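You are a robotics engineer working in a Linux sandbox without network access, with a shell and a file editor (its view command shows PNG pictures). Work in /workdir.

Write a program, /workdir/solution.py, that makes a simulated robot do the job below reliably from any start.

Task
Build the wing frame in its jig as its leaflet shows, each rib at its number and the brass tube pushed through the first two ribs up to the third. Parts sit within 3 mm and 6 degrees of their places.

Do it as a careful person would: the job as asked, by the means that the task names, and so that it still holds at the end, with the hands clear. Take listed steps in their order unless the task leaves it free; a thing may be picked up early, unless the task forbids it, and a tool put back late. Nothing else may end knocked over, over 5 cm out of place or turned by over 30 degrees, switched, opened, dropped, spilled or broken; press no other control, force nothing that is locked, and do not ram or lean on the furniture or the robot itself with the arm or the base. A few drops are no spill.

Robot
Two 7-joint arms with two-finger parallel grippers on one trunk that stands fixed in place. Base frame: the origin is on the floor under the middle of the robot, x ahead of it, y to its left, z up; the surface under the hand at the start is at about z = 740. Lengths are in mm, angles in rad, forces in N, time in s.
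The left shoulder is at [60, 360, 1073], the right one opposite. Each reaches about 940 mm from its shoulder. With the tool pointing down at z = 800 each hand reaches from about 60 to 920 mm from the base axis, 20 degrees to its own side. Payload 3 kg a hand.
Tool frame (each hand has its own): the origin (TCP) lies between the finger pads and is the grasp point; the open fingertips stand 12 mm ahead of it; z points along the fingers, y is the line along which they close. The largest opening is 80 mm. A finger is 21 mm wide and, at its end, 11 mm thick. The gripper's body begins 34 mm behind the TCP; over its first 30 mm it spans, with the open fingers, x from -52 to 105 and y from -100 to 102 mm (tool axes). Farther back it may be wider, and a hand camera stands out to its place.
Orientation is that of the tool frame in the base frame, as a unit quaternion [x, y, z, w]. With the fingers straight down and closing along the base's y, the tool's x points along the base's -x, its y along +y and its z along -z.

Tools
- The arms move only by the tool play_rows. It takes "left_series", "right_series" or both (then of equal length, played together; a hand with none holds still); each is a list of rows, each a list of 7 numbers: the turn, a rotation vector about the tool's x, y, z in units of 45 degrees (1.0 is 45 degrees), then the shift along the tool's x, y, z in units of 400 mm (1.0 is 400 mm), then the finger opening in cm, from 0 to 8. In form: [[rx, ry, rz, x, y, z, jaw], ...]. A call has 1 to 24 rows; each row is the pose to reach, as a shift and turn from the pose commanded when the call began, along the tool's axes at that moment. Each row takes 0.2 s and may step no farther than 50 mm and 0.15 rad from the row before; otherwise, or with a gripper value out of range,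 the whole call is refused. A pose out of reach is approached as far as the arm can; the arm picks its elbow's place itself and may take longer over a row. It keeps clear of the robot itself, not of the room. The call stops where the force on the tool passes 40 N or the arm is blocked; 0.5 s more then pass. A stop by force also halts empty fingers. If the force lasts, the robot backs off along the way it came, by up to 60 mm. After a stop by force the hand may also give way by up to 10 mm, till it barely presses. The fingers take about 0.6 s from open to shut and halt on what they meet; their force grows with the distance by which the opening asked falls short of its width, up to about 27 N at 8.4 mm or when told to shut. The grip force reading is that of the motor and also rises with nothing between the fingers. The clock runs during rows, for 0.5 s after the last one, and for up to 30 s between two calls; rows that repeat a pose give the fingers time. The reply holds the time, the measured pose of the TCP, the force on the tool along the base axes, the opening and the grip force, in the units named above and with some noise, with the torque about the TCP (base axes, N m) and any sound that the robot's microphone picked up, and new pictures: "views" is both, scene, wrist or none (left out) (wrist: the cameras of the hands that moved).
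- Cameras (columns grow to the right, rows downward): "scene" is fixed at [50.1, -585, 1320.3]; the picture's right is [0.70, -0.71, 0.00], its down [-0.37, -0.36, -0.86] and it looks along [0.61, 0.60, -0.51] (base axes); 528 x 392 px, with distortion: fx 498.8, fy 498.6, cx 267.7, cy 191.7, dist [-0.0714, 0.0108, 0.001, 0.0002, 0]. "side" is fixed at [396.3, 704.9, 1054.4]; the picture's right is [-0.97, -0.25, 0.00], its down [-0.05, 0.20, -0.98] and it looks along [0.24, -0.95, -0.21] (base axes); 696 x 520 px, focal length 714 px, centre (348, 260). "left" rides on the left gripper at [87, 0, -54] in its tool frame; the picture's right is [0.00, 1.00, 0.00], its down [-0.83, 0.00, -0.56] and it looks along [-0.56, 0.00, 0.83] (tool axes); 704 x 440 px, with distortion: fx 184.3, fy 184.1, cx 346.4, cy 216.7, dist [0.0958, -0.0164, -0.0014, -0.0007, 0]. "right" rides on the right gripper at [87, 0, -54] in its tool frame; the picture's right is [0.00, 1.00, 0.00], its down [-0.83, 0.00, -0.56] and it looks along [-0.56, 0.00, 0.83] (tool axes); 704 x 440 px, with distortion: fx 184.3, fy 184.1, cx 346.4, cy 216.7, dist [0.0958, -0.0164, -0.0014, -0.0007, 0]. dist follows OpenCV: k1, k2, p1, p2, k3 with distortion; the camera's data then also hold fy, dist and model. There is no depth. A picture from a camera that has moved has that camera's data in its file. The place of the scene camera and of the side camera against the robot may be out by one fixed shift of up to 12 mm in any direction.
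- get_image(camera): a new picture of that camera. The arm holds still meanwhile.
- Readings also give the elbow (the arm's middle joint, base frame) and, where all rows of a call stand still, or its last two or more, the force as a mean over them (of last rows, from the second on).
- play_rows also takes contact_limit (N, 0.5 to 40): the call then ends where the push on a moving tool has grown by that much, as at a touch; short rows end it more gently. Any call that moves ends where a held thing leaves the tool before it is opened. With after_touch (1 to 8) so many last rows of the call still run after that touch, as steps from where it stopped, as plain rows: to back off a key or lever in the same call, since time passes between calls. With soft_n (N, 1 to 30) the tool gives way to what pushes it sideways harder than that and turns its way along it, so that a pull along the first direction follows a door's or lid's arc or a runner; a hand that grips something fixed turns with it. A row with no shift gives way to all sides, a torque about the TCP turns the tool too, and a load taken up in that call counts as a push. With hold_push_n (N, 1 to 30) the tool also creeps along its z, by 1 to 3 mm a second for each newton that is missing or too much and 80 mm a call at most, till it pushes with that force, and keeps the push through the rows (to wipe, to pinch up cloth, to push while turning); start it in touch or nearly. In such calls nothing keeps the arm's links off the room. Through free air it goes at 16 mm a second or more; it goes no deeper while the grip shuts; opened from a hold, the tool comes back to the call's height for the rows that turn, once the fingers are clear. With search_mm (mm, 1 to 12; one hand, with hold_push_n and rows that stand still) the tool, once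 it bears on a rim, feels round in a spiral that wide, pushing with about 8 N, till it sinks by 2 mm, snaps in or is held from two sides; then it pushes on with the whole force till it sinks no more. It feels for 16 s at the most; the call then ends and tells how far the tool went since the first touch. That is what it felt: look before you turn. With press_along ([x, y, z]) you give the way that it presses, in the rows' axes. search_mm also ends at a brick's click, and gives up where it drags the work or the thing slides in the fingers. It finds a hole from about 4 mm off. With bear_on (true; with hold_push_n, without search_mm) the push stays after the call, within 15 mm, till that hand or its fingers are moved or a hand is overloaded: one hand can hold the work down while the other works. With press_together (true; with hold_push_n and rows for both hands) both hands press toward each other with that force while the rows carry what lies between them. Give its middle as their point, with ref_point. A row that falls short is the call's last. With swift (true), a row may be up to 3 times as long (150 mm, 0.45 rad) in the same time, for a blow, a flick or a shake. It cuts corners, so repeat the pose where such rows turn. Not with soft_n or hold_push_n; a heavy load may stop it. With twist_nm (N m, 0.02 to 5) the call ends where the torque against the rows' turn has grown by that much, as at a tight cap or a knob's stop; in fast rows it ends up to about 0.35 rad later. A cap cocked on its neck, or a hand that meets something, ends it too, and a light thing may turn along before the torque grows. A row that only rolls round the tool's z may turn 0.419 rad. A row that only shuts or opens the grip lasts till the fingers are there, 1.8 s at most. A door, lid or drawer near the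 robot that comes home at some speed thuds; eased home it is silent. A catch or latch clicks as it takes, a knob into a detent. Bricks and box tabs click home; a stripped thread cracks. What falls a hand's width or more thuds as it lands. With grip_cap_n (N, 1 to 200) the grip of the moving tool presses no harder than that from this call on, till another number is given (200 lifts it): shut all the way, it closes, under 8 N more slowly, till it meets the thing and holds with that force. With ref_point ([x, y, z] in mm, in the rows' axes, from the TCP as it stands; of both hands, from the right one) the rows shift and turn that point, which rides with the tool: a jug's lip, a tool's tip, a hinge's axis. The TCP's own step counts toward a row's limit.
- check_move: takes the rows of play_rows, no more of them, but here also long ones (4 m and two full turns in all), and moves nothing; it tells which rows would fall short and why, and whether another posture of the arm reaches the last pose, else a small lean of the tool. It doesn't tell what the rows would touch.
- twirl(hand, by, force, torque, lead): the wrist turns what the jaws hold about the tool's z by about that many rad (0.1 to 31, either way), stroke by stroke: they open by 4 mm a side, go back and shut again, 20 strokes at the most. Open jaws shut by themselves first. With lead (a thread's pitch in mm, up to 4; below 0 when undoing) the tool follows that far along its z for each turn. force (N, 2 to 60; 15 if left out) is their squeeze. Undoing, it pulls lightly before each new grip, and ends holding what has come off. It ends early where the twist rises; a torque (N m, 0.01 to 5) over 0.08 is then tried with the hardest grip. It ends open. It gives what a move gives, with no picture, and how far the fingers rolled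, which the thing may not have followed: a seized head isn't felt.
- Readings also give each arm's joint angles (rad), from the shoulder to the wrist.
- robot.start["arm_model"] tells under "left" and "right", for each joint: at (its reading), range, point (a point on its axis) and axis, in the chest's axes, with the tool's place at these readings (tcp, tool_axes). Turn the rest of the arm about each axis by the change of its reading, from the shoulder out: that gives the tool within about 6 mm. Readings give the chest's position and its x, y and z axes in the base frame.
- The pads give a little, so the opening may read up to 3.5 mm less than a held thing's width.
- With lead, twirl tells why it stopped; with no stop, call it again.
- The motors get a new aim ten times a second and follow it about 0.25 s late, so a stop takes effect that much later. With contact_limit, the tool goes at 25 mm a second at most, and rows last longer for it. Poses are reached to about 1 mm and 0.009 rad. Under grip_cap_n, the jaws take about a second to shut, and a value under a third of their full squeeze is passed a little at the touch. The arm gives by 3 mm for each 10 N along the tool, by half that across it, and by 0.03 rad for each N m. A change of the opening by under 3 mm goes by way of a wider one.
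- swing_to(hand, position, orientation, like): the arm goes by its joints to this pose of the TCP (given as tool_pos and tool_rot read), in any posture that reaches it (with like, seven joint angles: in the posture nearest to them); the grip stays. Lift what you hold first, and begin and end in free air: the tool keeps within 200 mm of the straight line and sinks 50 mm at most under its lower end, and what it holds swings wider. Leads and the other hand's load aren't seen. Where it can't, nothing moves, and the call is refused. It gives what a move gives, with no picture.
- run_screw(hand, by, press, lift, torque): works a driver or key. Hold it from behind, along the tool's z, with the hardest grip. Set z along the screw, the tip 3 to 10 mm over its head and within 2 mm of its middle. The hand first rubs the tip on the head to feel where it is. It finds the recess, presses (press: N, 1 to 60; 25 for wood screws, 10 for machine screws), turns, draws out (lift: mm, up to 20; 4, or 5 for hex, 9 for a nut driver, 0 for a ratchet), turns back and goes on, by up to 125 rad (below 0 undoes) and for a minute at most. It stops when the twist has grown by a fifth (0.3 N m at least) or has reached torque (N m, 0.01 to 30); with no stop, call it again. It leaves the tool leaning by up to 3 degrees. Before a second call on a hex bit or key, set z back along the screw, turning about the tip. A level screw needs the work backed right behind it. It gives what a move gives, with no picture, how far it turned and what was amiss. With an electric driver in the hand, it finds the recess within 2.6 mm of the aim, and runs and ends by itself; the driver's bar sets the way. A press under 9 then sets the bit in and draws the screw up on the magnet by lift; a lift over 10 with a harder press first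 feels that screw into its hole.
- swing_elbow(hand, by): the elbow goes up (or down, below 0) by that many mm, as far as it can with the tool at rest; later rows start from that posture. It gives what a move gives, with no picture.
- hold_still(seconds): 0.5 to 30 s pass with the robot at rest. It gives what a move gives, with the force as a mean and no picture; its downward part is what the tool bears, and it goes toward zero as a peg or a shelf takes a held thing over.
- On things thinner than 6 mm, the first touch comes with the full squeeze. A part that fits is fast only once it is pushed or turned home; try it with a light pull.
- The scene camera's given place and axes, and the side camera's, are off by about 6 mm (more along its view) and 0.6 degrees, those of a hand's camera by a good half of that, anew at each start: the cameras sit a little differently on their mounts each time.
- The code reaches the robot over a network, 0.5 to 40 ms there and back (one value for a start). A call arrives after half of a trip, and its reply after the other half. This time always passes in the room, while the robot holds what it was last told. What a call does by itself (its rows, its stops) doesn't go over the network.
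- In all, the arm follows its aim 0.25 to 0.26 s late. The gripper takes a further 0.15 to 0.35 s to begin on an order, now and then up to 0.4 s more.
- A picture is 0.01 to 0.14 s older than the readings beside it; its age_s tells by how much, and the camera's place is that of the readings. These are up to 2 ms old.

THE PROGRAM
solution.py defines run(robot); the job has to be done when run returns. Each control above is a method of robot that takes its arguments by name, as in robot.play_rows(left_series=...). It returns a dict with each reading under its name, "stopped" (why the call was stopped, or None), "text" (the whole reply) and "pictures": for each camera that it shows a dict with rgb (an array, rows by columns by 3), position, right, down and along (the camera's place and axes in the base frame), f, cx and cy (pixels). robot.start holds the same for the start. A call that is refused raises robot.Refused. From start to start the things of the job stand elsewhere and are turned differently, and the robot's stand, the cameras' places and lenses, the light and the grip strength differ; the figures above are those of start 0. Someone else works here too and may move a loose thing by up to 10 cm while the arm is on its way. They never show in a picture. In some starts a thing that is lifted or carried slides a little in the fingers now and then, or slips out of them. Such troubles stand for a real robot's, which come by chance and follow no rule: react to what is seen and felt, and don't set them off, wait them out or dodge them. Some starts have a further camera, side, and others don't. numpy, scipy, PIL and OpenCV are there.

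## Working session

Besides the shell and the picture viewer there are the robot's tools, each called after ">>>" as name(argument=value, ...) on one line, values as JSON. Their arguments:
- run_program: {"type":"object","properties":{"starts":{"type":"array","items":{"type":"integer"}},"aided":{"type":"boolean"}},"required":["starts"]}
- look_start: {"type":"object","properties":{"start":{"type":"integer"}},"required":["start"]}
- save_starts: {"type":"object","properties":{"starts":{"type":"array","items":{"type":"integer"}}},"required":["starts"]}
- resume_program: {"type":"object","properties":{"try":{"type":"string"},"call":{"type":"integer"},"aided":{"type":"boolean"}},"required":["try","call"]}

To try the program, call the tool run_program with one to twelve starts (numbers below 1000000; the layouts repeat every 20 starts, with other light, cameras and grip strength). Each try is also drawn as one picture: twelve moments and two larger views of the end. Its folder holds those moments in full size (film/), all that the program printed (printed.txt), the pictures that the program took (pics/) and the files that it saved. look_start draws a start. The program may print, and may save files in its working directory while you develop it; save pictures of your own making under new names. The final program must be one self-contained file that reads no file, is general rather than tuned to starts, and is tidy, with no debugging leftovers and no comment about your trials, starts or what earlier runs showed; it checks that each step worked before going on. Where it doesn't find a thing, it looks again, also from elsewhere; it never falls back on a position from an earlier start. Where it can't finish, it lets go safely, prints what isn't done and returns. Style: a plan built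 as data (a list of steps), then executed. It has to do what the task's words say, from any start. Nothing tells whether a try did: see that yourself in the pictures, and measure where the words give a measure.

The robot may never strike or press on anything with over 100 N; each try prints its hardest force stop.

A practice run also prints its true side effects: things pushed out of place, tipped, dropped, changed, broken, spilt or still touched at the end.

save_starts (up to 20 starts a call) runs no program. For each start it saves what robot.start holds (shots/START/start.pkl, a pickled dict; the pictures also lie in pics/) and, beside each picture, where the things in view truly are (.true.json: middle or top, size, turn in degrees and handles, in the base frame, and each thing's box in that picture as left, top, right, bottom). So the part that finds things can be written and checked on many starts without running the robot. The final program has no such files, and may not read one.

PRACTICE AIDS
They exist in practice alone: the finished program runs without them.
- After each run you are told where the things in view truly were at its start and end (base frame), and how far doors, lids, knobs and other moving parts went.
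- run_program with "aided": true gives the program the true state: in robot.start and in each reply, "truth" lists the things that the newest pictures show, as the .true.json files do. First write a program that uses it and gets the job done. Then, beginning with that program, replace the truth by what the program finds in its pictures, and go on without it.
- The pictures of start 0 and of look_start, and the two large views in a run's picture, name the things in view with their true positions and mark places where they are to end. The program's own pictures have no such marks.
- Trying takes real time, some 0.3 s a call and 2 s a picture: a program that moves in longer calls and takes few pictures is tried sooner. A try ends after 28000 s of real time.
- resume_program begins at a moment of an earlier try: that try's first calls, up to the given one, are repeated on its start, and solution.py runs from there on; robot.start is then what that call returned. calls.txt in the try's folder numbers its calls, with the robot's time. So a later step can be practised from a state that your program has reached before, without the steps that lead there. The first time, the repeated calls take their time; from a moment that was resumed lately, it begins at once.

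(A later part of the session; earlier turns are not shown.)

View /workdir/pics/o.png

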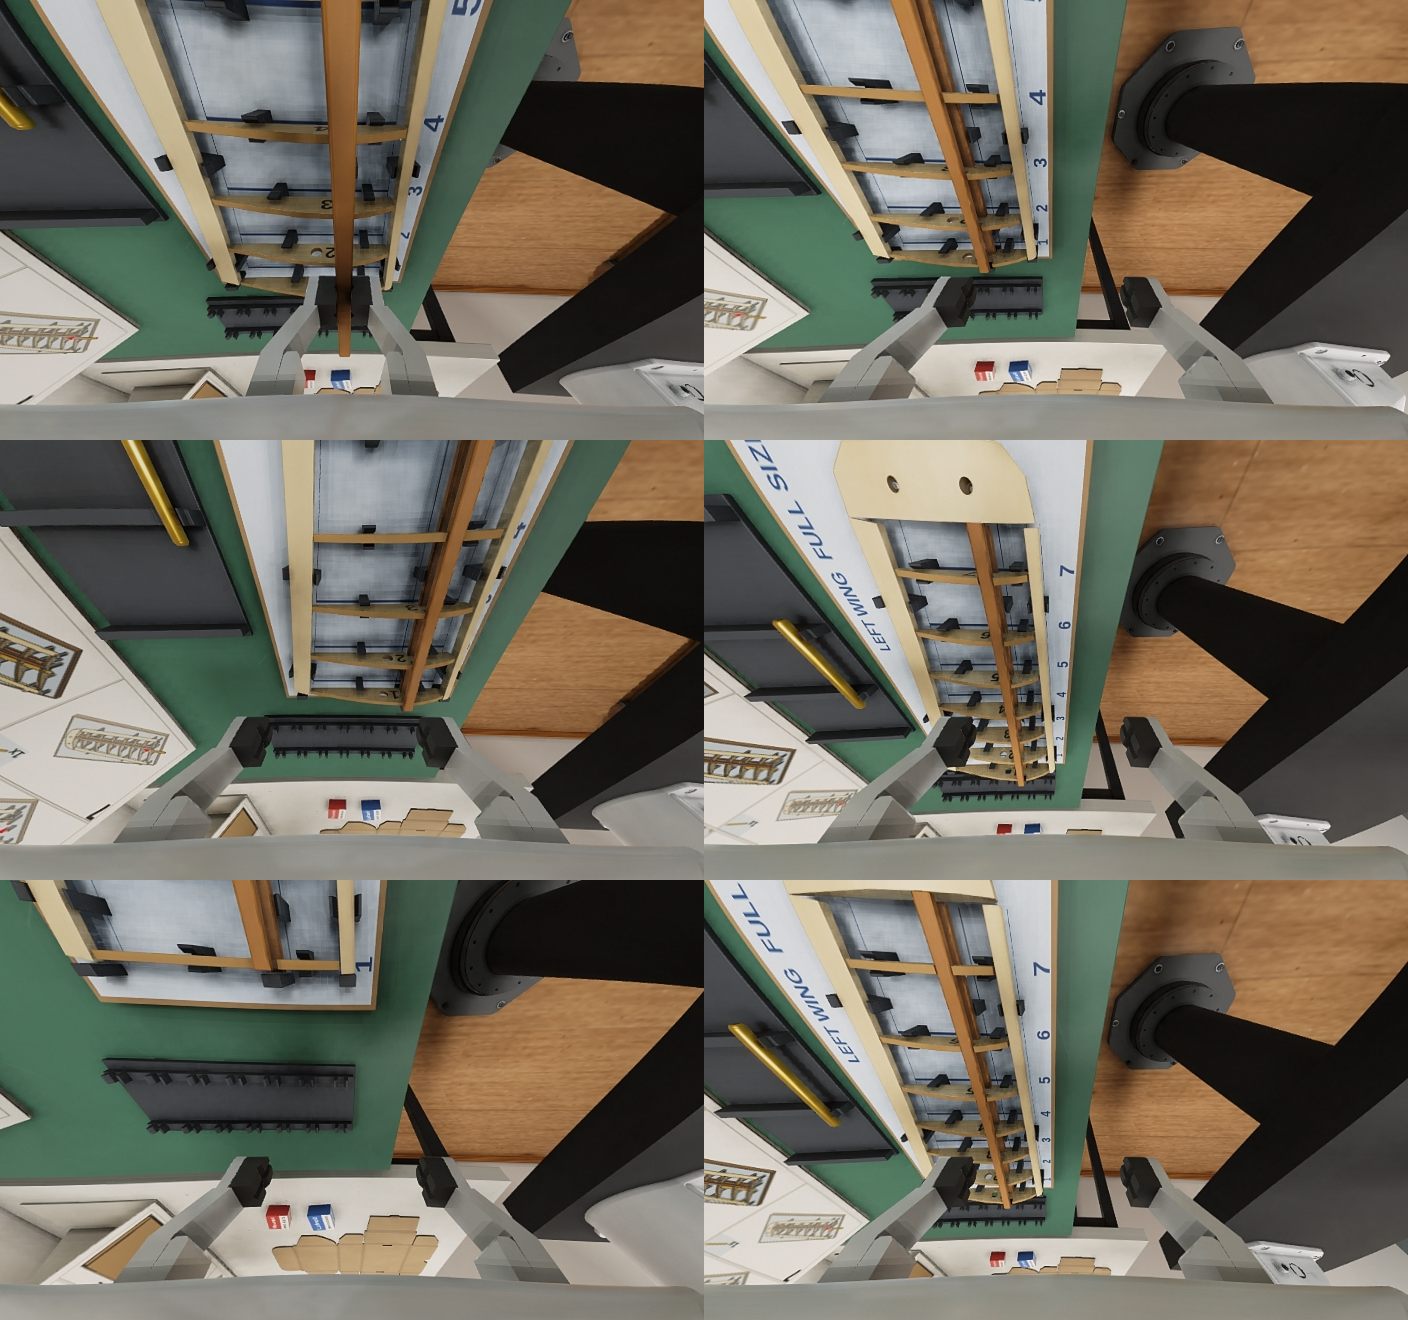

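>>> run_program(starts=[150,151,152,153,154,155,156,157,158,159])

```text
start 150: the program ran to its end; ended at 1410 s after 984 calls; force stops 0; side effects: none; picture: runs/052_start150/film.png
truly, at the start (base frame, mm): wing jig middle [589.0, -70.0, 763.0], turned -90.0 degrees; first rib middle [603.0, 229.0, 762.0], turned -8.0 degrees; second rib middle [698.0, 214.0, 762.0], turned -8.0 degrees; third rib middle [539.0, 233.0, 762.0], turned -8.0 degrees; fourth rib middle [634.0, 219.0, 762.0], turned -8.0 degrees; fifth rib middle [507.0, 234.0, 762.0], turned -8.0 degrees; sixth rib middle [665.0, 211.0, 762.0], turned -8.0 degrees; seventh rib middle [570.0, 221.0, 762.0], turned -8.0 degrees; spruce spar middle [745.0, -56.0, 761.0], turned -92.0 degrees; spruce spar middle [768.0, -57.0, 761.0], turned -92.0 degrees; balsa leading edge middle [791.0, -57.0, 763.0], turned -92.0 degrees; balsa trailing edge middle [818.0, -58.0, 761.0], turned -92.0 degrees; brass joiner tube middle [722.0, -55.0, 762.0], turned -92.0 degrees; balsa tip block middle [766.0, 167.0, 750.0], turned 8.0 degrees; rib holder middle [601.0, 214.0, 749.0], turned -8.0 degrees; blue spares carton middle [560.0, 468.0, 748.0], turned -84.0 degrees
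truly, at the end (base frame, mm): wing jig middle [589.0, -70.0, 763.0], turned -90.0 degrees; first rib middle [585.0, 90.0, 777.0], turned -90.0 degrees; second rib middle [583.0, 46.0, 777.0], turned -90.0 degrees; third rib middle [581.0, 3.0, 777.0], turned -90.0 degrees; fourth rib middle [579.0, -41.0, 777.0], turned -90.0 degrees; fifth rib middle [578.0, -85.0, 777.0], turned -90.0 degrees; sixth rib middle [576.0, -129.0, 777.0], turned -90.0 degrees; seventh rib middle [574.0, -173.0, 777.0], turned -90.0 degrees; spruce spar middle [556.0, -54.0, 784.0], turned -90.0 degrees; spruce spar middle [555.0, -53.0, 770.0], turned -90.0 degrees; balsa leading edge middle [521.0, -52.0, 772.0], turned -87.0 degrees; balsa trailing edge middle [641.0, -53.0, 770.0], turned -98.0 degrees; brass joiner tube middle [577.0, 55.0, 775.0], turned -90.0 degrees; balsa tip block middle [576.0, -216.0, 777.0], turned -89.0 degrees; green outer wing middle [530.0, -513.0, 763.0], turned -90.0 degrees; brown mailer right lid wing middle [585.0, 590.0, 741.0], turned to 0.0 degrees (shut 90.0, open 0.0)
truly, parts that move: brown mailer right lid wing turns from 90 (shut) to 0 (open) degrees: 0 at the start, 0 to 0 on the way, 0 at the end
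The wing frame is built.

start 151: the program ran to its end; ended at 1387 s after 955 calls; force stops 0; side effects: none; picture: runs/052_start151/film.png
truly, at the start (base frame, mm): wing jig middle [589.0, -220.0, 763.0], turned -90.0 degrees; first rib middle [603.0, 102.0, 762.0], turned -21.0 degrees; second rib middle [692.0, 66.0, 762.0], turned -21.0 degrees; third rib middle [542.0, 122.0, 762.0], turned -21.0 degrees; fourth rib middle [631.0, 85.0, 762.0], turned -21.0 degrees; fifth rib middle [511.0, 130.0, 762.0], turned -21.0 degrees; sixth rib middle [660.0, 70.0, 762.0], turned -21.0 degrees; seventh rib middle [569.0, 103.0, 762.0], turned -21.0 degrees; spruce spar middle [736.0, -217.0, 761.0], turned -89.0 degrees; spruce spar middle [759.0, -216.0, 761.0], turned -89.0 degrees; balsa leading edge middle [782.0, -216.0, 763.0], turned -89.0 degrees; balsa trailing edge middle [809.0, -216.0, 761.0], turned -89.0 degrees; brass joiner tube middle [713.0, -217.0, 762.0], turned -89.0 degrees; balsa tip block middle [769.0, 108.0, 750.0], turned -17.0 degrees; rib holder middle [598.0, 88.0, 749.0], turned -21.0 degrees; brass nose weight middle [530.0, -520.0, 752.0], turned -90.0 degrees
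truly, at the end (base frame, mm): wing jig middle [589.0, -220.0, 763.0], turned -90.0 degrees; first rib middle [585.0, -60.0, 777.0], turned -90.0 degrees; second rib middle [583.0, -104.0, 777.0], turned -91.0 degrees; third rib middle [581.0, -148.0, 777.0], turned -90.0 degrees; fourth rib middle [578.0, -191.0, 777.0], turned -90.0 degrees; fifth rib middle [576.0, -235.0, 777.0], turned -90.0 degrees; sixth rib middle [574.0, -280.0, 777.0], turned -90.0 degrees; seventh rib middle [572.0, -324.0, 777.0], turned -90.0 degrees; spruce spar middle [555.0, -204.0, 784.0], turned -90.0 degrees; spruce spar middle [555.0, -203.0, 770.0], turned -90.0 degrees; balsa leading edge middle [520.0, -202.0, 772.0], turned -87.0 degrees; balsa trailing edge middle [640.0, -203.0, 770.0], turned -98.0 degrees; brass joiner tube middle [577.0, -95.0, 775.0], turned -90.0 degrees; balsa tip block middle [576.0, -366.0, 777.0], turned -90.0 degrees; yellow flight battery middle [605.0, -520.0, 752.0], turned -86.0 degrees; brown mailer lid middle [584.0, 543.0, 741.0], turned to -0.0 degrees (shut 90.0, open 0.0)
truly, parts that move: brown mailer lid turns from 90 (shut) to 0 (open) degrees: -0 at the start, -0 to -0 on the way, -0 at the end; brown mailer tuck flap turns from 90 (shut) to 0 (open) degrees: -0 at the start, -0 to -0 on the way, -0 at the end
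The wing frame is built.

start 152: the program ran to its end; ended at 1482 s after 1014 calls; force stops 0; side effects: none; picture: runs/052_start152/film.png
truly, at the start (base frame, mm): wing jig middle [639.0, -220.0, 763.0], turned -90.0 degrees; first rib middle [673.0, 96.0, 762.0], turned -16.0 degrees; second rib middle [765.0, 68.0, 762.0], turned -16.0 degrees; third rib middle [611.0, 109.0, 762.0], turned -16.0 degrees; fourth rib middle [703.0, 81.0, 762.0], turned -16.0 degrees; fifth rib middle [579.0, 114.0, 762.0], turned -16.0 degrees; sixth rib middle [732.0, 69.0, 762.0], turned -16.0 degrees; seventh rib middle [639.0, 93.0, 762.0], turned -16.0 degrees; spruce spar middle [788.0, -202.0, 761.0], turned -92.0 degrees; spruce spar middle [811.0, -203.0, 761.0], turned -92.0 degrees; balsa leading edge middle [834.0, -204.0, 763.0], turned -92.0 degrees; balsa trailing edge middle [861.0, -204.0, 761.0], turned -92.0 degrees; brass joiner tube middle [765.0, -202.0, 762.0], turned -92.0 degrees; balsa tip block middle [852.0, 85.0, 750.0], turned -3.0 degrees; brass nose weight middle [580.0, -520.0, 752.0], turned -90.0 degrees; rib holder middle [669.0, 81.0, 749.0], turned -16.0 degrees
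truly, at the end (base frame, mm): wing jig middle [639.0, -220.0, 763.0], turned -90.0 degrees; first rib middle [635.0, -60.0, 777.0], turned -90.0 degrees; second rib middle [633.0, -104.0, 777.0], turned -90.0 degrees; third rib middle [631.0, -148.0, 777.0], turned -90.0 degrees; fourth rib middle [629.0, -192.0, 777.0], turned -90.0 degrees; fifth rib middle [627.0, -235.0, 777.0], turned -90.0 degrees; sixth rib middle [625.0, -279.0, 777.0], turned -90.0 degrees; seventh rib middle [623.0, -324.0, 777.0], turned -90.0 degrees; spruce spar middle [605.0, -204.0, 784.0], turned -90.0 degrees; spruce spar middle [605.0, -203.0, 770.0], turned -90.0 degrees; balsa leading edge middle [571.0, -202.0, 772.0], turned -87.0 degrees; balsa trailing edge middle [691.0, -203.0, 770.0], turned -98.0 degrees; brass joiner tube middle [628.0, -95.0, 775.0], turned -90.0 degrees; balsa tip block middle [626.0, -366.0, 777.0], turned -89.0 degrees; brass nose weight middle [580.0, -520.0, 752.0], turned -90.0 degrees; yellow flight battery middle [655.0, -520.0, 752.0], turned -86.0 degrees
truly, parts that move: brown mailer lid turns from 90 (shut) to 0 (open) degrees: -0 at the start, -0 to -0 on the way, -0 at the end; brown mailer back wall turns from 90 (shut) to 0 (open) degrees: -0 at the start, -0 to -0 on the way, -0 at the end; brown mailer tuck flap turns from 90 (shut) to 0 (open) degrees: -0 at the start, -0 to -0 on the way, -0 at the end
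The wing frame is built.

start 153: the program ran to its end; ended at 1799 s after 1205 calls; force stops 0; side effects: none; picture: runs/052_start153/film.png
truly, at the start (base frame, mm): wing jig middle [589.0, -170.0, 763.0], turned -90.0 degrees; first rib middle [620.0, 157.0, 762.0], turned 0.0 degrees; second rib middle [716.0, 156.0, 762.0], turned 0.0 degrees; third rib middle [556.0, 152.0, 762.0], turned 0.0 degrees; fourth rib middle [652.0, 151.0, 762.0], turned 0.0 degrees; fifth rib middle [524.0, 148.0, 762.0], turned 0.0 degrees; sixth rib middle [684.0, 147.0, 762.0], turned 0.0 degrees; seventh rib middle [588.0, 145.0, 762.0], turned 0.0 degrees; spruce spar middle [750.0, -170.0, 761.0], turned -90.0 degrees; spruce spar middle [773.0, -170.0, 761.0], turned -90.0 degrees; balsa leading edge middle [796.0, -170.0, 763.0], turned -90.0 degrees; balsa trailing edge middle [823.0, -170.0, 761.0], turned -90.0 degrees; brass joiner tube middle [714.0, -96.0, 754.0], turned -104.0 degrees; balsa tip block middle [770.0, 46.0, 750.0], turned -5.0 degrees; yellow flight battery middle [605.0, -470.0, 752.0], turned -86.0 degrees; brass nose weight middle [530.0, -470.0, 752.0], turned -90.0 degrees
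truly, at the end (base frame, mm): wing jig middle [589.0, -170.0, 763.0], turned -90.0 degrees; first rib middle [585.0, -10.0, 777.0], turned -90.0 degrees; second rib middle [584.0, -54.0, 777.0], turned -90.0 degrees; third rib middle [581.0, -98.0, 777.0], turned -90.0 degrees; fourth rib middle [579.0, -142.0, 777.0], turned -90.0 degrees; fifth rib middle [577.0, -186.0, 777.0], turned -90.0 degrees; sixth rib middle [575.0, -230.0, 777.0], turned -90.0 degrees; seventh rib middle [573.0, -273.0, 777.0], turned -90.0 degrees; spruce spar middle [555.0, -154.0, 784.0], turned -90.0 degrees; spruce spar middle [555.0, -153.0, 770.0], turned -90.0 degrees; balsa leading edge middle [521.0, -152.0, 772.0], turned -87.0 degrees; balsa trailing edge middle [640.0, -153.0, 770.0], turned -98.0 degrees; brass joiner tube middle [577.0, -46.0, 775.0], turned -90.0 degrees; balsa tip block middle [576.0, -316.0, 777.0], turned -90.0 degrees; green outer wing middle [530.0, -613.0, 763.0], turned -90.0 degrees; blue canopy middle [659.0, -545.0, 751.0], turned -90.0 degrees
truly, parts that move: brown mailer lid turns from 90 (shut) to 0 (open) degrees: -0 at the start, -0 to -0 on the way, -0 at the end; brown mailer tuck flap turns from 90 (shut) to 0 (open) degrees: -0 at the start, -0 to -0 on the way, -0 at the end
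stand rib 3 at its number: the right hand stopped in row 10 (right hand): the held thing left the tool; the commanded pose is now the measured one
stand rib 5 at its number: the right hand stopped in row 10 (right hand): the held thing left the tool; the commanded pose is now the measured one
The wing frame is built.

start 154: the program ran to its end; ended at 1527 s after 1045 calls; force stops 0; side effects: none; picture: runs/052_start154/film.png
truly, at the start (base frame, mm): wing jig middle [639.0, -120.0, 763.0], turned -90.0 degrees; first rib middle [639.0, 204.0, 762.0], turned 20.0 degrees; second rib middle [730.0, 235.0, 762.0], turned 20.0 degrees; third rib middle [580.0, 179.0, 762.0], turned 20.0 degrees; fourth rib middle [671.0, 209.0, 762.0], turned 20.0 degrees; fifth rib middle [551.0, 164.0, 762.0], turned 20.0 degrees; sixth rib middle [702.0, 216.0, 762.0], turned 20.0 degrees; seventh rib middle [612.0, 182.0, 762.0], turned 20.0 degrees; spruce spar middle [797.0, -122.0, 761.0], turned -91.0 degrees; spruce spar middle [820.0, -123.0, 761.0], turned -91.0 degrees; balsa leading edge middle [843.0, -123.0, 763.0], turned -91.0 degrees; balsa trailing edge middle [870.0, -123.0, 761.0], turned -91.0 degrees; brass joiner tube middle [774.0, -122.0, 762.0], turned -91.0 degrees; balsa tip block middle [830.0, 137.0, 750.0], turned 13.0 degrees; rib holder middle [644.0, 190.0, 749.0], turned 20.0 degrees; blue spares carton middle [610.0, 417.0, 748.0], turned -84.0 degrees
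truly, at the end (base frame, mm): wing jig middle [639.0, -120.0, 763.0], turned -90.0 degrees; first rib middle [634.0, 40.0, 777.0], turned -90.0 degrees; second rib middle [632.0, -4.0, 777.0], turned -90.0 degrees; third rib middle [631.0, -48.0, 777.0], turned -90.0 degrees; fourth rib middle [629.0, -92.0, 777.0], turned -90.0 degrees; fifth rib middle [627.0, -136.0, 777.0], turned -90.0 degrees; sixth rib middle [625.0, -180.0, 777.0], turned -90.0 degrees; seventh rib middle [623.0, -224.0, 777.0], turned -90.0 degrees; spruce spar middle [605.0, -104.0, 784.0], turned -90.0 degrees; spruce spar middle [605.0, -103.0, 770.0], turned -90.0 degrees; balsa leading edge middle [571.0, -103.0, 772.0], turned -87.0 degrees; balsa trailing edge middle [690.0, -103.0, 770.0], turned -98.0 degrees; brass joiner tube middle [626.0, 5.0, 775.0], turned -90.0 degrees; balsa tip block middle [625.0, -266.0, 777.0], turned -90.0 degrees; green outer wing middle [580.0, -563.0, 763.0], turned -90.0 degrees; green wing's holder middle [580.0, -575.0, 749.0], turned -90.0 degrees
truly, parts that move: brown mailer right lid wing turns from 90 (shut) to 0 (open) degrees: 0 at the start, 0 to 0 on the way, 0 at the end; brown mailer right back ear turns from 90 (shut) to 0 (open) degrees: 0 at the start, 0 to 0 on the way, 0 at the end
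The wing frame is built.

start 155: the program ran to its end; ended at 1395 s after 957 calls; force stops 0; side effects: none; picture: runs/052_start155/film.png
truly, at the start (base frame, mm): wing jig middle [539.0, -120.0, 763.0], turned -90.0 degrees; first rib middle [577.0, 174.0, 762.0], turned 1.0 degrees; second rib middle [673.0, 173.0, 762.0], turned 1.0 degrees; third rib middle [513.0, 168.0, 762.0], turned 1.0 degrees; fourth rib middle [609.0, 168.0, 762.0], turned 1.0 degrees; fifth rib middle [481.0, 164.0, 762.0], turned 1.0 degrees; sixth rib middle [641.0, 165.0, 762.0], turned 1.0 degrees; seventh rib middle [545.0, 161.0, 762.0], turned 1.0 degrees; spruce spar middle [689.0, -118.0, 761.0], turned -89.0 degrees; spruce spar middle [712.0, -118.0, 761.0], turned -89.0 degrees; balsa leading edge middle [735.0, -117.0, 763.0], turned -89.0 degrees; balsa trailing edge middle [762.0, -117.0, 761.0], turned -89.0 degrees; brass joiner tube middle [666.0, -119.0, 762.0], turned -89.0 degrees; balsa tip block middle [724.0, 203.0, 750.0], turned 5.0 degrees; rib holder middle [577.0, 159.0, 749.0], turned 1.0 degrees; red spares carton middle [585.0, 413.0, 748.0], turned -95.0 degrees
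truly, at the end (base frame, mm): wing jig middle [539.0, -120.0, 763.0], turned -90.0 degrees; first rib middle [535.0, 40.0, 777.0], turned -90.0 degrees; second rib middle [533.0, -3.0, 777.0], turned -90.0 degrees; third rib middle [531.0, -48.0, 777.0], turned -90.0 degrees; fourth rib middle [529.0, -91.0, 777.0], turned -90.0 degrees; fifth rib middle [527.0, -135.0, 777.0], turned -90.0 degrees; sixth rib middle [525.0, -179.0, 777.0], turned -90.0 degrees; seventh rib middle [523.0, -224.0, 777.0], turned -90.0 degrees; spruce spar middle [505.0, -103.0, 784.0], turned -90.0 degrees; spruce spar middle [505.0, -103.0, 770.0], turned -90.0 degrees; balsa leading edge middle [470.0, -102.0, 772.0], turned -87.0 degrees; balsa trailing edge middle [590.0, -103.0, 770.0], turned -98.0 degrees; brass joiner tube middle [527.0, 6.0, 775.0], turned -90.0 degrees; balsa tip block middle [526.0, -266.0, 777.0], turned -89.0 degrees; grey motor pod middle [704.0, -555.0, 775.0], turned -90.0 degrees; blue fin middle [709.0, -635.0, 782.0], turned -90.0 degrees
truly, parts that move: brown mailer right lid wing turns from 90 (shut) to 0 (open) degrees: 0 at the start, 0 to 0 on the way, 0 at the end; brown mailer tuck flap turns from 90 (shut) to 0 (open) degrees: -0 at the start, -0 to -0 on the way, -0 at the end
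The wing frame is built.

start 156: the program ran to its end; ended at 1546 s after 1076 calls; force stops 0; side effects: none; picture: runs/052_start156/film.png
truly, at the start (base frame, mm): wing jig middle [639.0, -220.0, 763.0], turned -90.0 degrees; first rib middle [675.0, 54.0, 762.0], turned -1.0 degrees; second rib middle [771.0, 50.0, 762.0], turned -1.0 degrees; third rib middle [611.0, 50.0, 762.0], turned -1.0 degrees; fourth rib middle [707.0, 47.0, 762.0], turned -1.0 degrees; fifth rib middle [579.0, 47.0, 762.0], turned -1.0 degrees; sixth rib middle [739.0, 43.0, 762.0], turned -1.0 degrees; seventh rib middle [643.0, 42.0, 762.0], turned -1.0 degrees; spruce spar middle [800.0, -220.0, 761.0], turned -90.0 degrees; spruce spar middle [823.0, -220.0, 761.0], turned -90.0 degrees; balsa leading edge middle [846.0, -220.0, 763.0], turned -90.0 degrees; balsa trailing edge middle [873.0, -220.0, 761.0], turned -90.0 degrees; brass joiner tube middle [755.0, -282.0, 744.0], turned 86.0 degrees; balsa tip block middle [842.0, 1.0, 750.0], turned -10.0 degrees; rib holder middle [675.0, 39.0, 749.0], turned -1.0 degrees; blue spares carton middle [610.0, 317.0, 748.0], turned -84.0 degrees
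truly, at the end (base frame, mm): wing jig middle [639.0, -220.0, 763.0], turned -90.0 degrees; first rib middle [635.0, -60.0, 777.0], turned -90.0 degrees; second rib middle [633.0, -104.0, 777.0], turned -90.0 degrees; third rib middle [632.0, -148.0, 777.0], turned -90.0 degrees; fourth rib middle [630.0, -192.0, 777.0], turned -90.0 degrees; fifth rib middle [627.0, -236.0, 777.0], turned -90.0 degrees; sixth rib middle [625.0, -280.0, 777.0], turned -90.0 degrees; seventh rib middle [623.0, -324.0, 777.0], turned -90.0 degrees; spruce spar middle [605.0, -203.0, 784.0], turned -90.0 degrees; spruce spar middle [605.0, -203.0, 770.0], turned -90.0 degrees; balsa leading edge middle [571.0, -203.0, 772.0], turned -87.0 degrees; balsa trailing edge middle [691.0, -204.0, 770.0], turned -98.0 degrees; brass joiner tube middle [627.0, -96.0, 775.0], turned -90.0 degrees; balsa tip block middle [626.0, -366.0, 777.0], turned -90.0 degrees; brass nose weight middle [580.0, -520.0, 752.0], turned -90.0 degrees; yellow flight battery middle [655.0, -520.0, 752.0], turned -86.0 degrees
truly, parts that move: brown mailer lid turns from 90 (shut) to 0 (open) degrees: -0 at the start, -0 to -0 on the way, -0 at the end; brown mailer back wall turns from 90 (shut) to 0 (open) degrees: -0 at the start, -0 to -0 on the way, -0 at the end; brown mailer right back ear turns from 90 (shut) to 0 (open) degrees: 0 at the start, 0 to 0 on the way, 0 at the end
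The wing frame is built.

start 157: the program ran to its end; ended at 1652 s after 1160 calls; force stops 0; side effects: none; picture: runs/052_start157/film.png
truly, at the start (base frame, mm): wing jig middle [539.0, -170.0, 763.0], turned -90.0 degrees; first rib middle [545.0, 147.0, 762.0], turned 20.0 degrees; second rib middle [636.0, 177.0, 762.0], turned 20.0 degrees; third rib middle [486.0, 121.0, 762.0], turned 20.0 degrees; fourth rib middle [577.0, 152.0, 762.0], turned 20.0 degrees; fifth rib middle [458.0, 107.0, 762.0], turned 20.0 degrees; sixth rib middle [609.0, 159.0, 762.0], turned 20.0 degrees; seventh rib middle [519.0, 125.0, 762.0], turned 20.0 degrees; spruce spar middle [694.0, -150.0, 761.0], turned -91.0 degrees; spruce spar middle [717.0, -150.0, 761.0], turned -91.0 degrees; balsa leading edge middle [740.0, -151.0, 763.0], turned -91.0 degrees; balsa trailing edge middle [767.0, -151.0, 761.0], turned -91.0 degrees; brass joiner tube middle [671.0, -149.0, 762.0], turned -91.0 degrees; balsa tip block middle [729.0, 103.0, 750.0], turned 3.0 degrees; brass nose weight middle [480.0, -470.0, 752.0], turned -90.0 degrees; yellow flight battery middle [555.0, -470.0, 752.0], turned -86.0 degrees
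truly, at the end (base frame, mm): wing jig middle [539.0, -170.0, 763.0], turned -90.0 degrees; first rib middle [536.0, -10.0, 777.0], turned -90.0 degrees; second rib middle [533.0, -54.0, 777.0], turned -90.0 degrees; third rib middle [531.0, -98.0, 777.0], turned -90.0 degrees; fourth rib middle [530.0, -142.0, 777.0], turned -90.0 degrees; fifth rib middle [528.0, -186.0, 777.0], turned -90.0 degrees; sixth rib middle [526.0, -230.0, 777.0], turned -90.0 degrees; seventh rib middle [524.0, -274.0, 777.0], turned -90.0 degrees; spruce spar middle [506.0, -154.0, 784.0], turned -90.0 degrees; spruce spar middle [505.0, -153.0, 770.0], turned -90.0 degrees; balsa leading edge middle [471.0, -152.0, 772.0], turned -87.0 degrees; balsa trailing edge middle [591.0, -153.0, 770.0], turned -98.0 degrees; brass joiner tube middle [527.0, -46.0, 775.0], turned -91.0 degrees; balsa tip block middle [526.0, -316.0, 777.0], turned -89.0 degrees; grey motor pod middle [704.0, -605.0, 775.0], turned -90.0 degrees; blue canopy middle [609.0, -545.0, 751.0], turned -90.0 degrees
truly, parts that move: brown mailer tuck flap turns from 90 (shut) to 0 (open) degrees: -0 at the start, -0 to -0 on the way, -0 at the end; brown mailer lid turns from 90 (shut) to 0 (open) degrees: -0 at the start, -0 to -0 on the way, -0 at the end
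lay the upper spar: the upper spar is not in its place
The wing frame is built.

start 158: the program ran to its end; ended at 2063 s after 1401 calls; force stops 0; side effects: none; picture: runs/052_start158/film.png
truly, at the start (base frame, mm): wing jig middle [539.0, -120.0, 763.0], turned -90.0 degrees; first rib middle [564.0, 189.0, 762.0], turned -7.0 degrees; second rib middle [659.0, 175.0, 762.0], turned -7.0 degrees; third rib middle [500.0, 193.0, 762.0], turned -7.0 degrees; fourth rib middle [595.0, 179.0, 762.0], turned -7.0 degrees; fifth rib middle [468.0, 192.0, 762.0], turned -7.0 degrees; sixth rib middle [626.0, 171.0, 762.0], turned -7.0 degrees; seventh rib middle [531.0, 181.0, 762.0], turned -7.0 degrees; spruce spar middle [700.0, -120.0, 761.0], turned -90.0 degrees; spruce spar middle [723.0, -120.0, 761.0], turned -90.0 degrees; balsa leading edge middle [746.0, -120.0, 763.0], turned -90.0 degrees; balsa trailing edge middle [773.0, -120.0, 761.0], turned -90.0 degrees; brass joiner tube middle [677.0, -120.0, 762.0], turned -90.0 degrees; balsa tip block middle [724.0, 183.0, 750.0], turned 7.0 degrees; rib holder middle [562.0, 174.0, 749.0], turned -7.0 degrees; red spares carton middle [585.0, 413.0, 748.0], turned -95.0 degrees
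truly, at the end (base frame, mm): wing jig middle [539.0, -128.0, 763.0], turned -90.0 degrees; first rib middle [535.0, 31.0, 777.0], turned -90.0 degrees; second rib middle [533.0, -12.0, 777.0], turned -90.0 degrees; third rib middle [530.0, -57.0, 777.0], turned -90.0 degrees; fourth rib middle [529.0, -100.0, 777.0], turned -90.0 degrees; fifth rib middle [527.0, -144.0, 777.0], turned -90.0 degrees; sixth rib middle [525.0, -188.0, 777.0], turned -90.0 degrees; seventh rib middle [524.0, -232.0, 777.0], turned -90.0 degrees; spruce spar middle [505.0, -111.0, 784.0], turned -90.0 degrees; spruce spar middle [505.0, -111.0, 770.0], turned -90.0 degrees; balsa leading edge middle [471.0, -111.0, 772.0], turned -87.0 degrees; balsa trailing edge middle [590.0, -111.0, 770.0], turned -97.0 degrees; brass joiner tube middle [527.0, -5.0, 775.0], turned -90.0 degrees; balsa tip block middle [527.0, -274.0, 777.0], turned -89.0 degrees; grey motor pod middle [704.0, -555.0, 775.0], turned -90.0 degrees; blue fin middle [709.0, -635.0, 782.0], turned -90.0 degrees
truly, parts that move: brown mailer right lid wing turns from 90 (shut) to 0 (open) degrees: 0 at the start, 0 to 0 on the way, 0 at the end; brown mailer tuck flap turns from 90 (shut) to 0 (open) degrees: -0 at the start, -0 to -0 on the way, -0 at the end; brown mailer right back ear turns from 90 (shut) to 0 (open) degrees: 0 at the start, 0 to 0 on the way, 0 at the end
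set the tip block on its pins: the left hand stopped in row 1 (left hand): the held thing left the tool; the commanded pose is now the measured one
standing clear: the left hand stopped in row 1 (left hand): the held thing left the tool; the commanded pose is now the measured one
stand rib 3 at its number: the right hand stopped in row 7 (right hand): the held thing left the tool; the commanded pose is now the measured one
lay the upper spar: the upper spar does not go into its place
The wing frame is built.

start 159: the program ran to its end; ended at 1526 s after 1021 calls; force stops 0; side effects: none; picture: runs/052_start159/film.png
truly, at the start (base frame, mm): wing jig middle [639.0, -70.0, 763.0], turned -90.0 degrees; first rib middle [680.0, 211.0, 762.0], turned 4.0 degrees; second rib middle [776.0, 216.0, 762.0], turned 4.0 degrees; third rib middle [617.0, 203.0, 762.0], turned 4.0 degrees; fourth rib middle [713.0, 208.0, 762.0], turned 4.0 degrees; fifth rib middle [585.0, 197.0, 762.0], turned 4.0 degrees; sixth rib middle [745.0, 206.0, 762.0], turned 4.0 degrees; seventh rib middle [649.0, 197.0, 762.0], turned 4.0 degrees; spruce spar middle [786.0, -68.0, 761.0], turned -89.0 degrees; spruce spar middle [809.0, -68.0, 761.0], turned -89.0 degrees; balsa leading edge middle [832.0, -67.0, 763.0], turned -89.0 degrees; balsa trailing edge middle [859.0, -67.0, 761.0], turned -89.0 degrees; brass joiner tube middle [763.0, -68.0, 762.0], turned -89.0 degrees; balsa tip block middle [828.0, 266.0, 750.0], turned -2.0 degrees; brass nose weight middle [580.0, -370.0, 752.0], turned -90.0 degrees; yellow flight battery middle [655.0, -370.0, 752.0], turned -86.0 degrees
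truly, at the end (base frame, mm): wing jig middle [639.0, -70.0, 763.0], turned -90.0 degrees; first rib middle [635.0, 90.0, 777.0], turned -90.0 degrees; second rib middle [633.0, 46.0, 777.0], turned -90.0 degrees; third rib middle [631.0, 2.0, 777.0], turned -90.0 degrees; fourth rib middle [629.0, -42.0, 777.0], turned -90.0 degrees; fifth rib middle [627.0, -86.0, 777.0], turned -90.0 degrees; sixth rib middle [625.0, -130.0, 777.0], turned -90.0 degrees; seventh rib middle [623.0, -174.0, 777.0], turned -90.0 degrees; spruce spar middle [605.0, -54.0, 784.0], turned -90.0 degrees; spruce spar middle [605.0, -53.0, 770.0], turned -90.0 degrees; balsa leading edge middle [570.0, -52.0, 772.0], turned -87.0 degrees; balsa trailing edge middle [691.0, -52.0, 770.0], turned -98.0 degrees; brass joiner tube middle [627.0, 55.0, 775.0], turned -90.0 degrees; balsa tip block middle [626.0, -216.0, 777.0], turned -89.0 degrees; green outer wing middle [580.0, -513.0, 763.0], turned -90.0 degrees; green wing's holder middle [580.0, -525.0, 749.0], turned -90.0 degrees
truly, parts that move: brown mailer right lid wing turns from 90 (shut) to 0 (open) degrees: 0 at the start, 0 to 0 on the way, 0 at the end; brown mailer right back ear turns from 90 (shut) to 0 (open) degrees: 0 at the start, 0 to 0 on the way, 0 at the end
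lay the upper spar: the upper spar is not in its place
The wing frame is built.
```

```bash
cd /workdir; ls runs/052_start158; head -3 runs/052_start158/calls.txt; ls runs/052_start158/pics | head -8; ls runs/052_start158/pics | grep png | sort -n | tr '\n' ' '; cat runs/052_start158/pics/$(ls runs/052_start158/pics | grep json | sort -n | sed -n 30p)
```

```text
calls.txt
film
film.png
pics
printed.txt
solution.py
1 1.6 s play_rows
2 5.0 s play_rows
3 5.7 s play_rows
000_left.json
000_left.png
000_right.json
000_right.png
000_scene.json
000_scene.png
000_side.json
000_side.png
000_left.png 000_right.png 000_scene.png 000_side.png 007_right.png 009_right.png 011_right.png 019_left.png 021_left.png 023_left.png 026_left.png 028_left.png 031_left.png 035_left.png 041_right.png 044_right.png 046_right.png 049_right.png 053_right.png 060_left.png 063_left.png 065_left.png 068_left.png 070_left.png 072_left.png 075_left.png 098_left.png 100_left.png 102_left.png 104_left.png 126_left.png 138_right.png 141_right.png 143_right.png 150_left.png 152_left.png 154_left.png 158_left.png 160_left.png 162_left.png 168_right.png 170_right.png 172_right.png 175_right.png 178_right.png 181_right.png 183_right.png 185_right.png 187_right.png 216_right.png 239_right.png 241_right.png 244_right.png 246_right.png 248_right.png 250_right.png 254_right.png 257_right.png 286_right.png 316_right.png 318_right.png 320_right.png 323_right.png 326_right.png 328_right.png 330_right.png 333_right.png 336_right.png 340_right.png 368_right.png 370_right.png 372_right.png 374_right.png 378_right.png 381_right.png 406_right.png 434_right.png 436_right.png 438_right.png 441_right.png 444_right.png 463_right.png 465_right.png 467_right.png 469_right.png 472_right.png 477_right.png 497_right.png 499_right.png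 501_right.png 504_right.png 507_right.png 510_right.png 521_right.png 549_right.png 551_right.png 553_right.png 556_right.png 563_left.png 565_left.png 567_left.png 569_left.png 595_left.png 620_left.png 622_left.png 625_left.png 628_left.png 630_left.png 632_left.png 660_left.png 676_left.png 678_left.png 685_right.png 687_right.png 689_right.png 691_right.png 725_right.png 727_right.png 729_right.png 734_left.png 736_left.png 740_left.png 742_left.png 744_left.png 747_left.png 749_left.png 751_left.png 753_left.png 755_left.png 757_left.png 759_left.png 761_left.png 764_left.png 766_left.png 772_right.png 774_right.png 776_right.png 778_right.png 801_right.png 821_right.png 823_right.png 826_right.png 828_right.png 831_right.png 833_right.png 859_right.png 870_right.png 872_right.png 875_right.png 877_right.png 879_right.png 881_right.png 901_right.png 917_right.png 919_right.png 922_right.png 924_right.png 926_right.png 928_right.png 956_right.png 977_right.png 979_right.png 982_right.png 984_right.png 986_right.png 988_right.png 1032_right.png 1055_right.png 1057_right.png 1061_right.png 1063_right.png 1065_right.png 1068_right.png 1071_right.png 1074_right.png 1092_right.png 1100_right.png 1123_right.png 1145_right.png 1166_right.png 1185_right.png 1228_right.png 1230_right.png 1232_right.png 1238_left.png 1240_left.png 1242_left.png 1248_right.png 1250_right.png 1252_right.png 1255_right.png 1258_right.png 1261_right.png 1282_right.png 1302_right.png 1304_right.png 1307_right.png 1310_right.png 1313_right.png 1315_right.png 1317_right.png 1320_right.png 1343_right.png 1417_right.png 1419_right.png 1439_left.png 1441_left.png 1447_right.png 1449_right.png 1451_right.png 1453_right.png 1455_right.png 1457_right.png 1459_right.png 1461_right.png 1463_right.png {"position":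 [723.7, 300.6, 850.2], "right": [0.9935, 0.1141, 0.0003], "down": [0.0943, -0.8226, 0.5608], "along": [0.0642, -0.5571, -0.828], "f": 184.3, "cx": 346.4, "cy": 216.7, "fy": 184.1, "dist": [0.0958, -0.0164, -0.0014, -0.0007, 0], "model": "radial", "age_s": 0.023}
```

View /workdir/runs/052_start158/film.png

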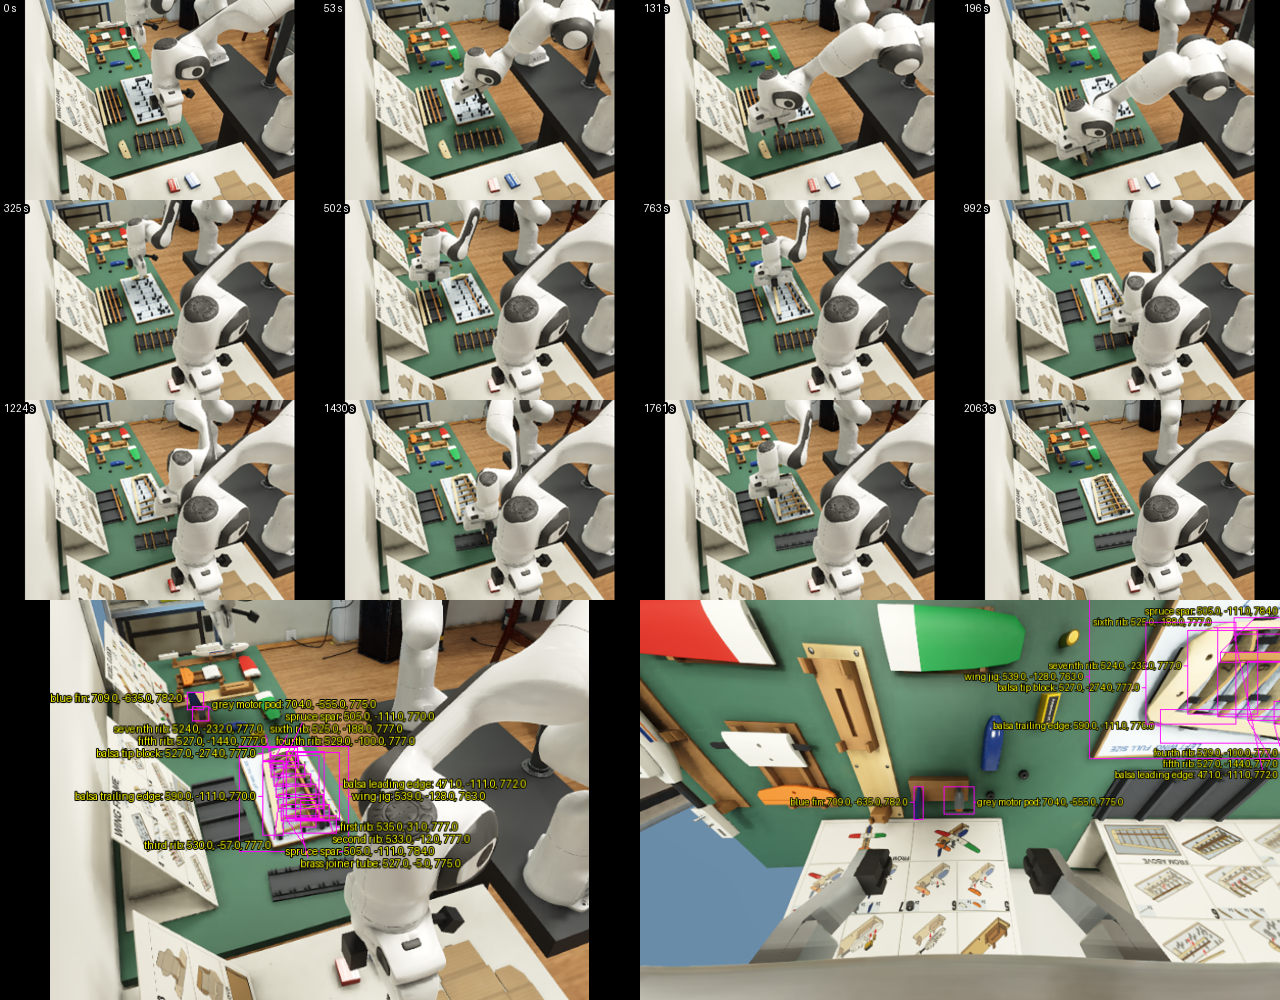

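```bash
cd /workdir; cat dev/off.py; sed -n 1,30p dev/t78.py
```

```text
import sys,json,glob,os,pickle,types,time
import numpy as np, cv2
from PIL import Image
np.set_printoptions(precision=2,suppress=True,linewidth=170)
def src(chunks='abcde'):
    return ''.join(open(f).read() for f in sorted(glob.glob('/workdir/src/*.py')) if os.path.basename(f)[0] in chunks)
def mod(chunks='abcdefgh'):
    m=types.ModuleType('sol'); sys.modules['sol']=m; t=src(chunks)+open('/workdir/dev/notes.py').read().replace('open("log.txt", "w")','__import__("sys").stdout'); open('/tmp/sol.py','w').write(t); exec(compile(t,'/tmp/sol.py','exec'),m.__dict__); return m
MOUNT=None; PAT=os.environ.get('PAT','*')
def views(S,run,hands=None,gap=80):
    hands=hands or {s:types.SimpleNamespace(side=s,gap=gap,tool=None,mount_error=np.eye(4)) for s in ('left','right')}
    M=S.twist(np.array([87,0,-53.4,-0.467,-0.468,1.519])); out=[]
    for f in sorted(glob.glob(run+'/pics/'+PAT+'.png')):
        n=os.path.basename(f)[:-4]; side=n.split('_')[1]
        if side not in hands or n.startswith('000'): continue
        p=json.load(open(f[:-4]+'.json')); p['rgb']=np.array(Image.open(f).convert('RGB'))
        G=S.pose(p['position']); G[:3,:3]=np.transpose([p['right'],p['down'],p['along']])
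        hands[side].tool=G@S.inverse(M)
        v=S.View(hands[side],p); v.name=n; out.append(v)
    return out
def grid(ims,cols,f='/workdir/pics/sheet.png'):
    ims=[np.clip(i,0,255).astype(np.uint8) for i in ims]; h=max(i.shape[0] for i in ims); w=max(i.shape[1] for i in ims)
    ims=[np.pad(i,((0,h+2-i.shape[0]),(0,w+2-i.shape[1]),(0,0))) for i in ims]
    while len(ims)%cols: ims.append(0*ims[0])
    Image.fromarray(np.vstack([np.hstack(ims[i:i+cols]) for i in range(0,len(ims),cols)])).save(f)
def overlay(S,v,things,others=(),sc=2,mask=False):
    im=cv2.resize((255*(v.rgb/255.)**0.75).astype(np.uint8),None,fx=sc,fy=sc,interpolation=cv2.INTER_CUBIC)
    if mask:
        m=cv2.resize(v.clear,None,fx=sc,fy=sc,interpolation=cv2.INTER_NEAREST); im[m==0]=(im[m==0]*[1,.6,1]).astype(np.uint8)
    for t in things:
        smp=S.outline_samples(v,t,[o for o in others if o is not t]); p,px,n,g=S.find_edges(v,t,smp,2,False)
        uv=v.project(S.apply(t.pose,p)); g=g&(abs(np.sum((px-uv)*n,1))<1)
        for u,k in zip(uv,g): cv2.circle(im,tuple(np.round((u+.5)*sc-.5).astype(int)),1,(0,255,255) if k else (255,0,0),-1)
    return im
from off import *
from layouts import Rb
S=mod(); S.QUIET|={'fit','spot'}
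def load(f):
    d=pickle.load(open(f,'rb')); B=S.Bench(Rb); B.mat=d['mat']; B.calibrated=True
    for n,p in d['poses'].items(): B.things[n].pose=p
    for n in d['tumbled']: B.things[n].tumbled=True
    B.built={B.things[n]:B.things[n].home for n in d['built']}
    for h,x in zip(B.hands,d['hands']): h.__dict__.update(x)
    def V(l):
        out=[]
        for w in l:
            v=S.View.__new__(S.View); w=dict(w); side=w.pop('side'); v.__dict__.update(w); v.rgb=v.rgb.astype(np.float32); v.hand=B.hands[side=='left']; out.append(v)
        return out
    return B,d,V(d['near']),V(d['views'])
if __name__=='__main__':
  for a in sys.argv[1:]:
    run,n=a.split(':'); f=f'/workdir/runs/{run}/hunt_{n}.pkl'
    B,d,near,views=load(f); part=B.things[d['part']]
    import re
    l=[l for l in open(f'/workdir/runs/{run}/log.txt') if f'#{n} hunted' in l][-1]; v=[float(x) for x in re.search(r'\[(.*)\]',l)[1].replace('|','').split()]
    part.pose=S.pose(v[:3],z=v[5],y=v[4],x=v[3])
    t=time.time(); share=B.fit_loose(near+views,part,[part.pose]); print(a,part.name,'share %.2f'%share,part.middle,S._fmt(part.pose),d['truth'],'%.0fs'%(time.time()-t))
    t=time.time(); push=S.push_into_open(B,part); print('  push',push and S.describe_push(push),'%.0fs'%(time.time()-t))
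    if push: part.pose=S.moved(part.pose,push.shift-2*S.unit(push.shift))
    st=[B.home(part)] if part.kind!='tube' else [B.home(part)@S.pose((o,0,0)) for o in (42,96)]
    t=time.time(); r=S.choose_route(B,part,st); print('  route',bool(r),'%.0fs'%(time.time()-t),flush=True)
```

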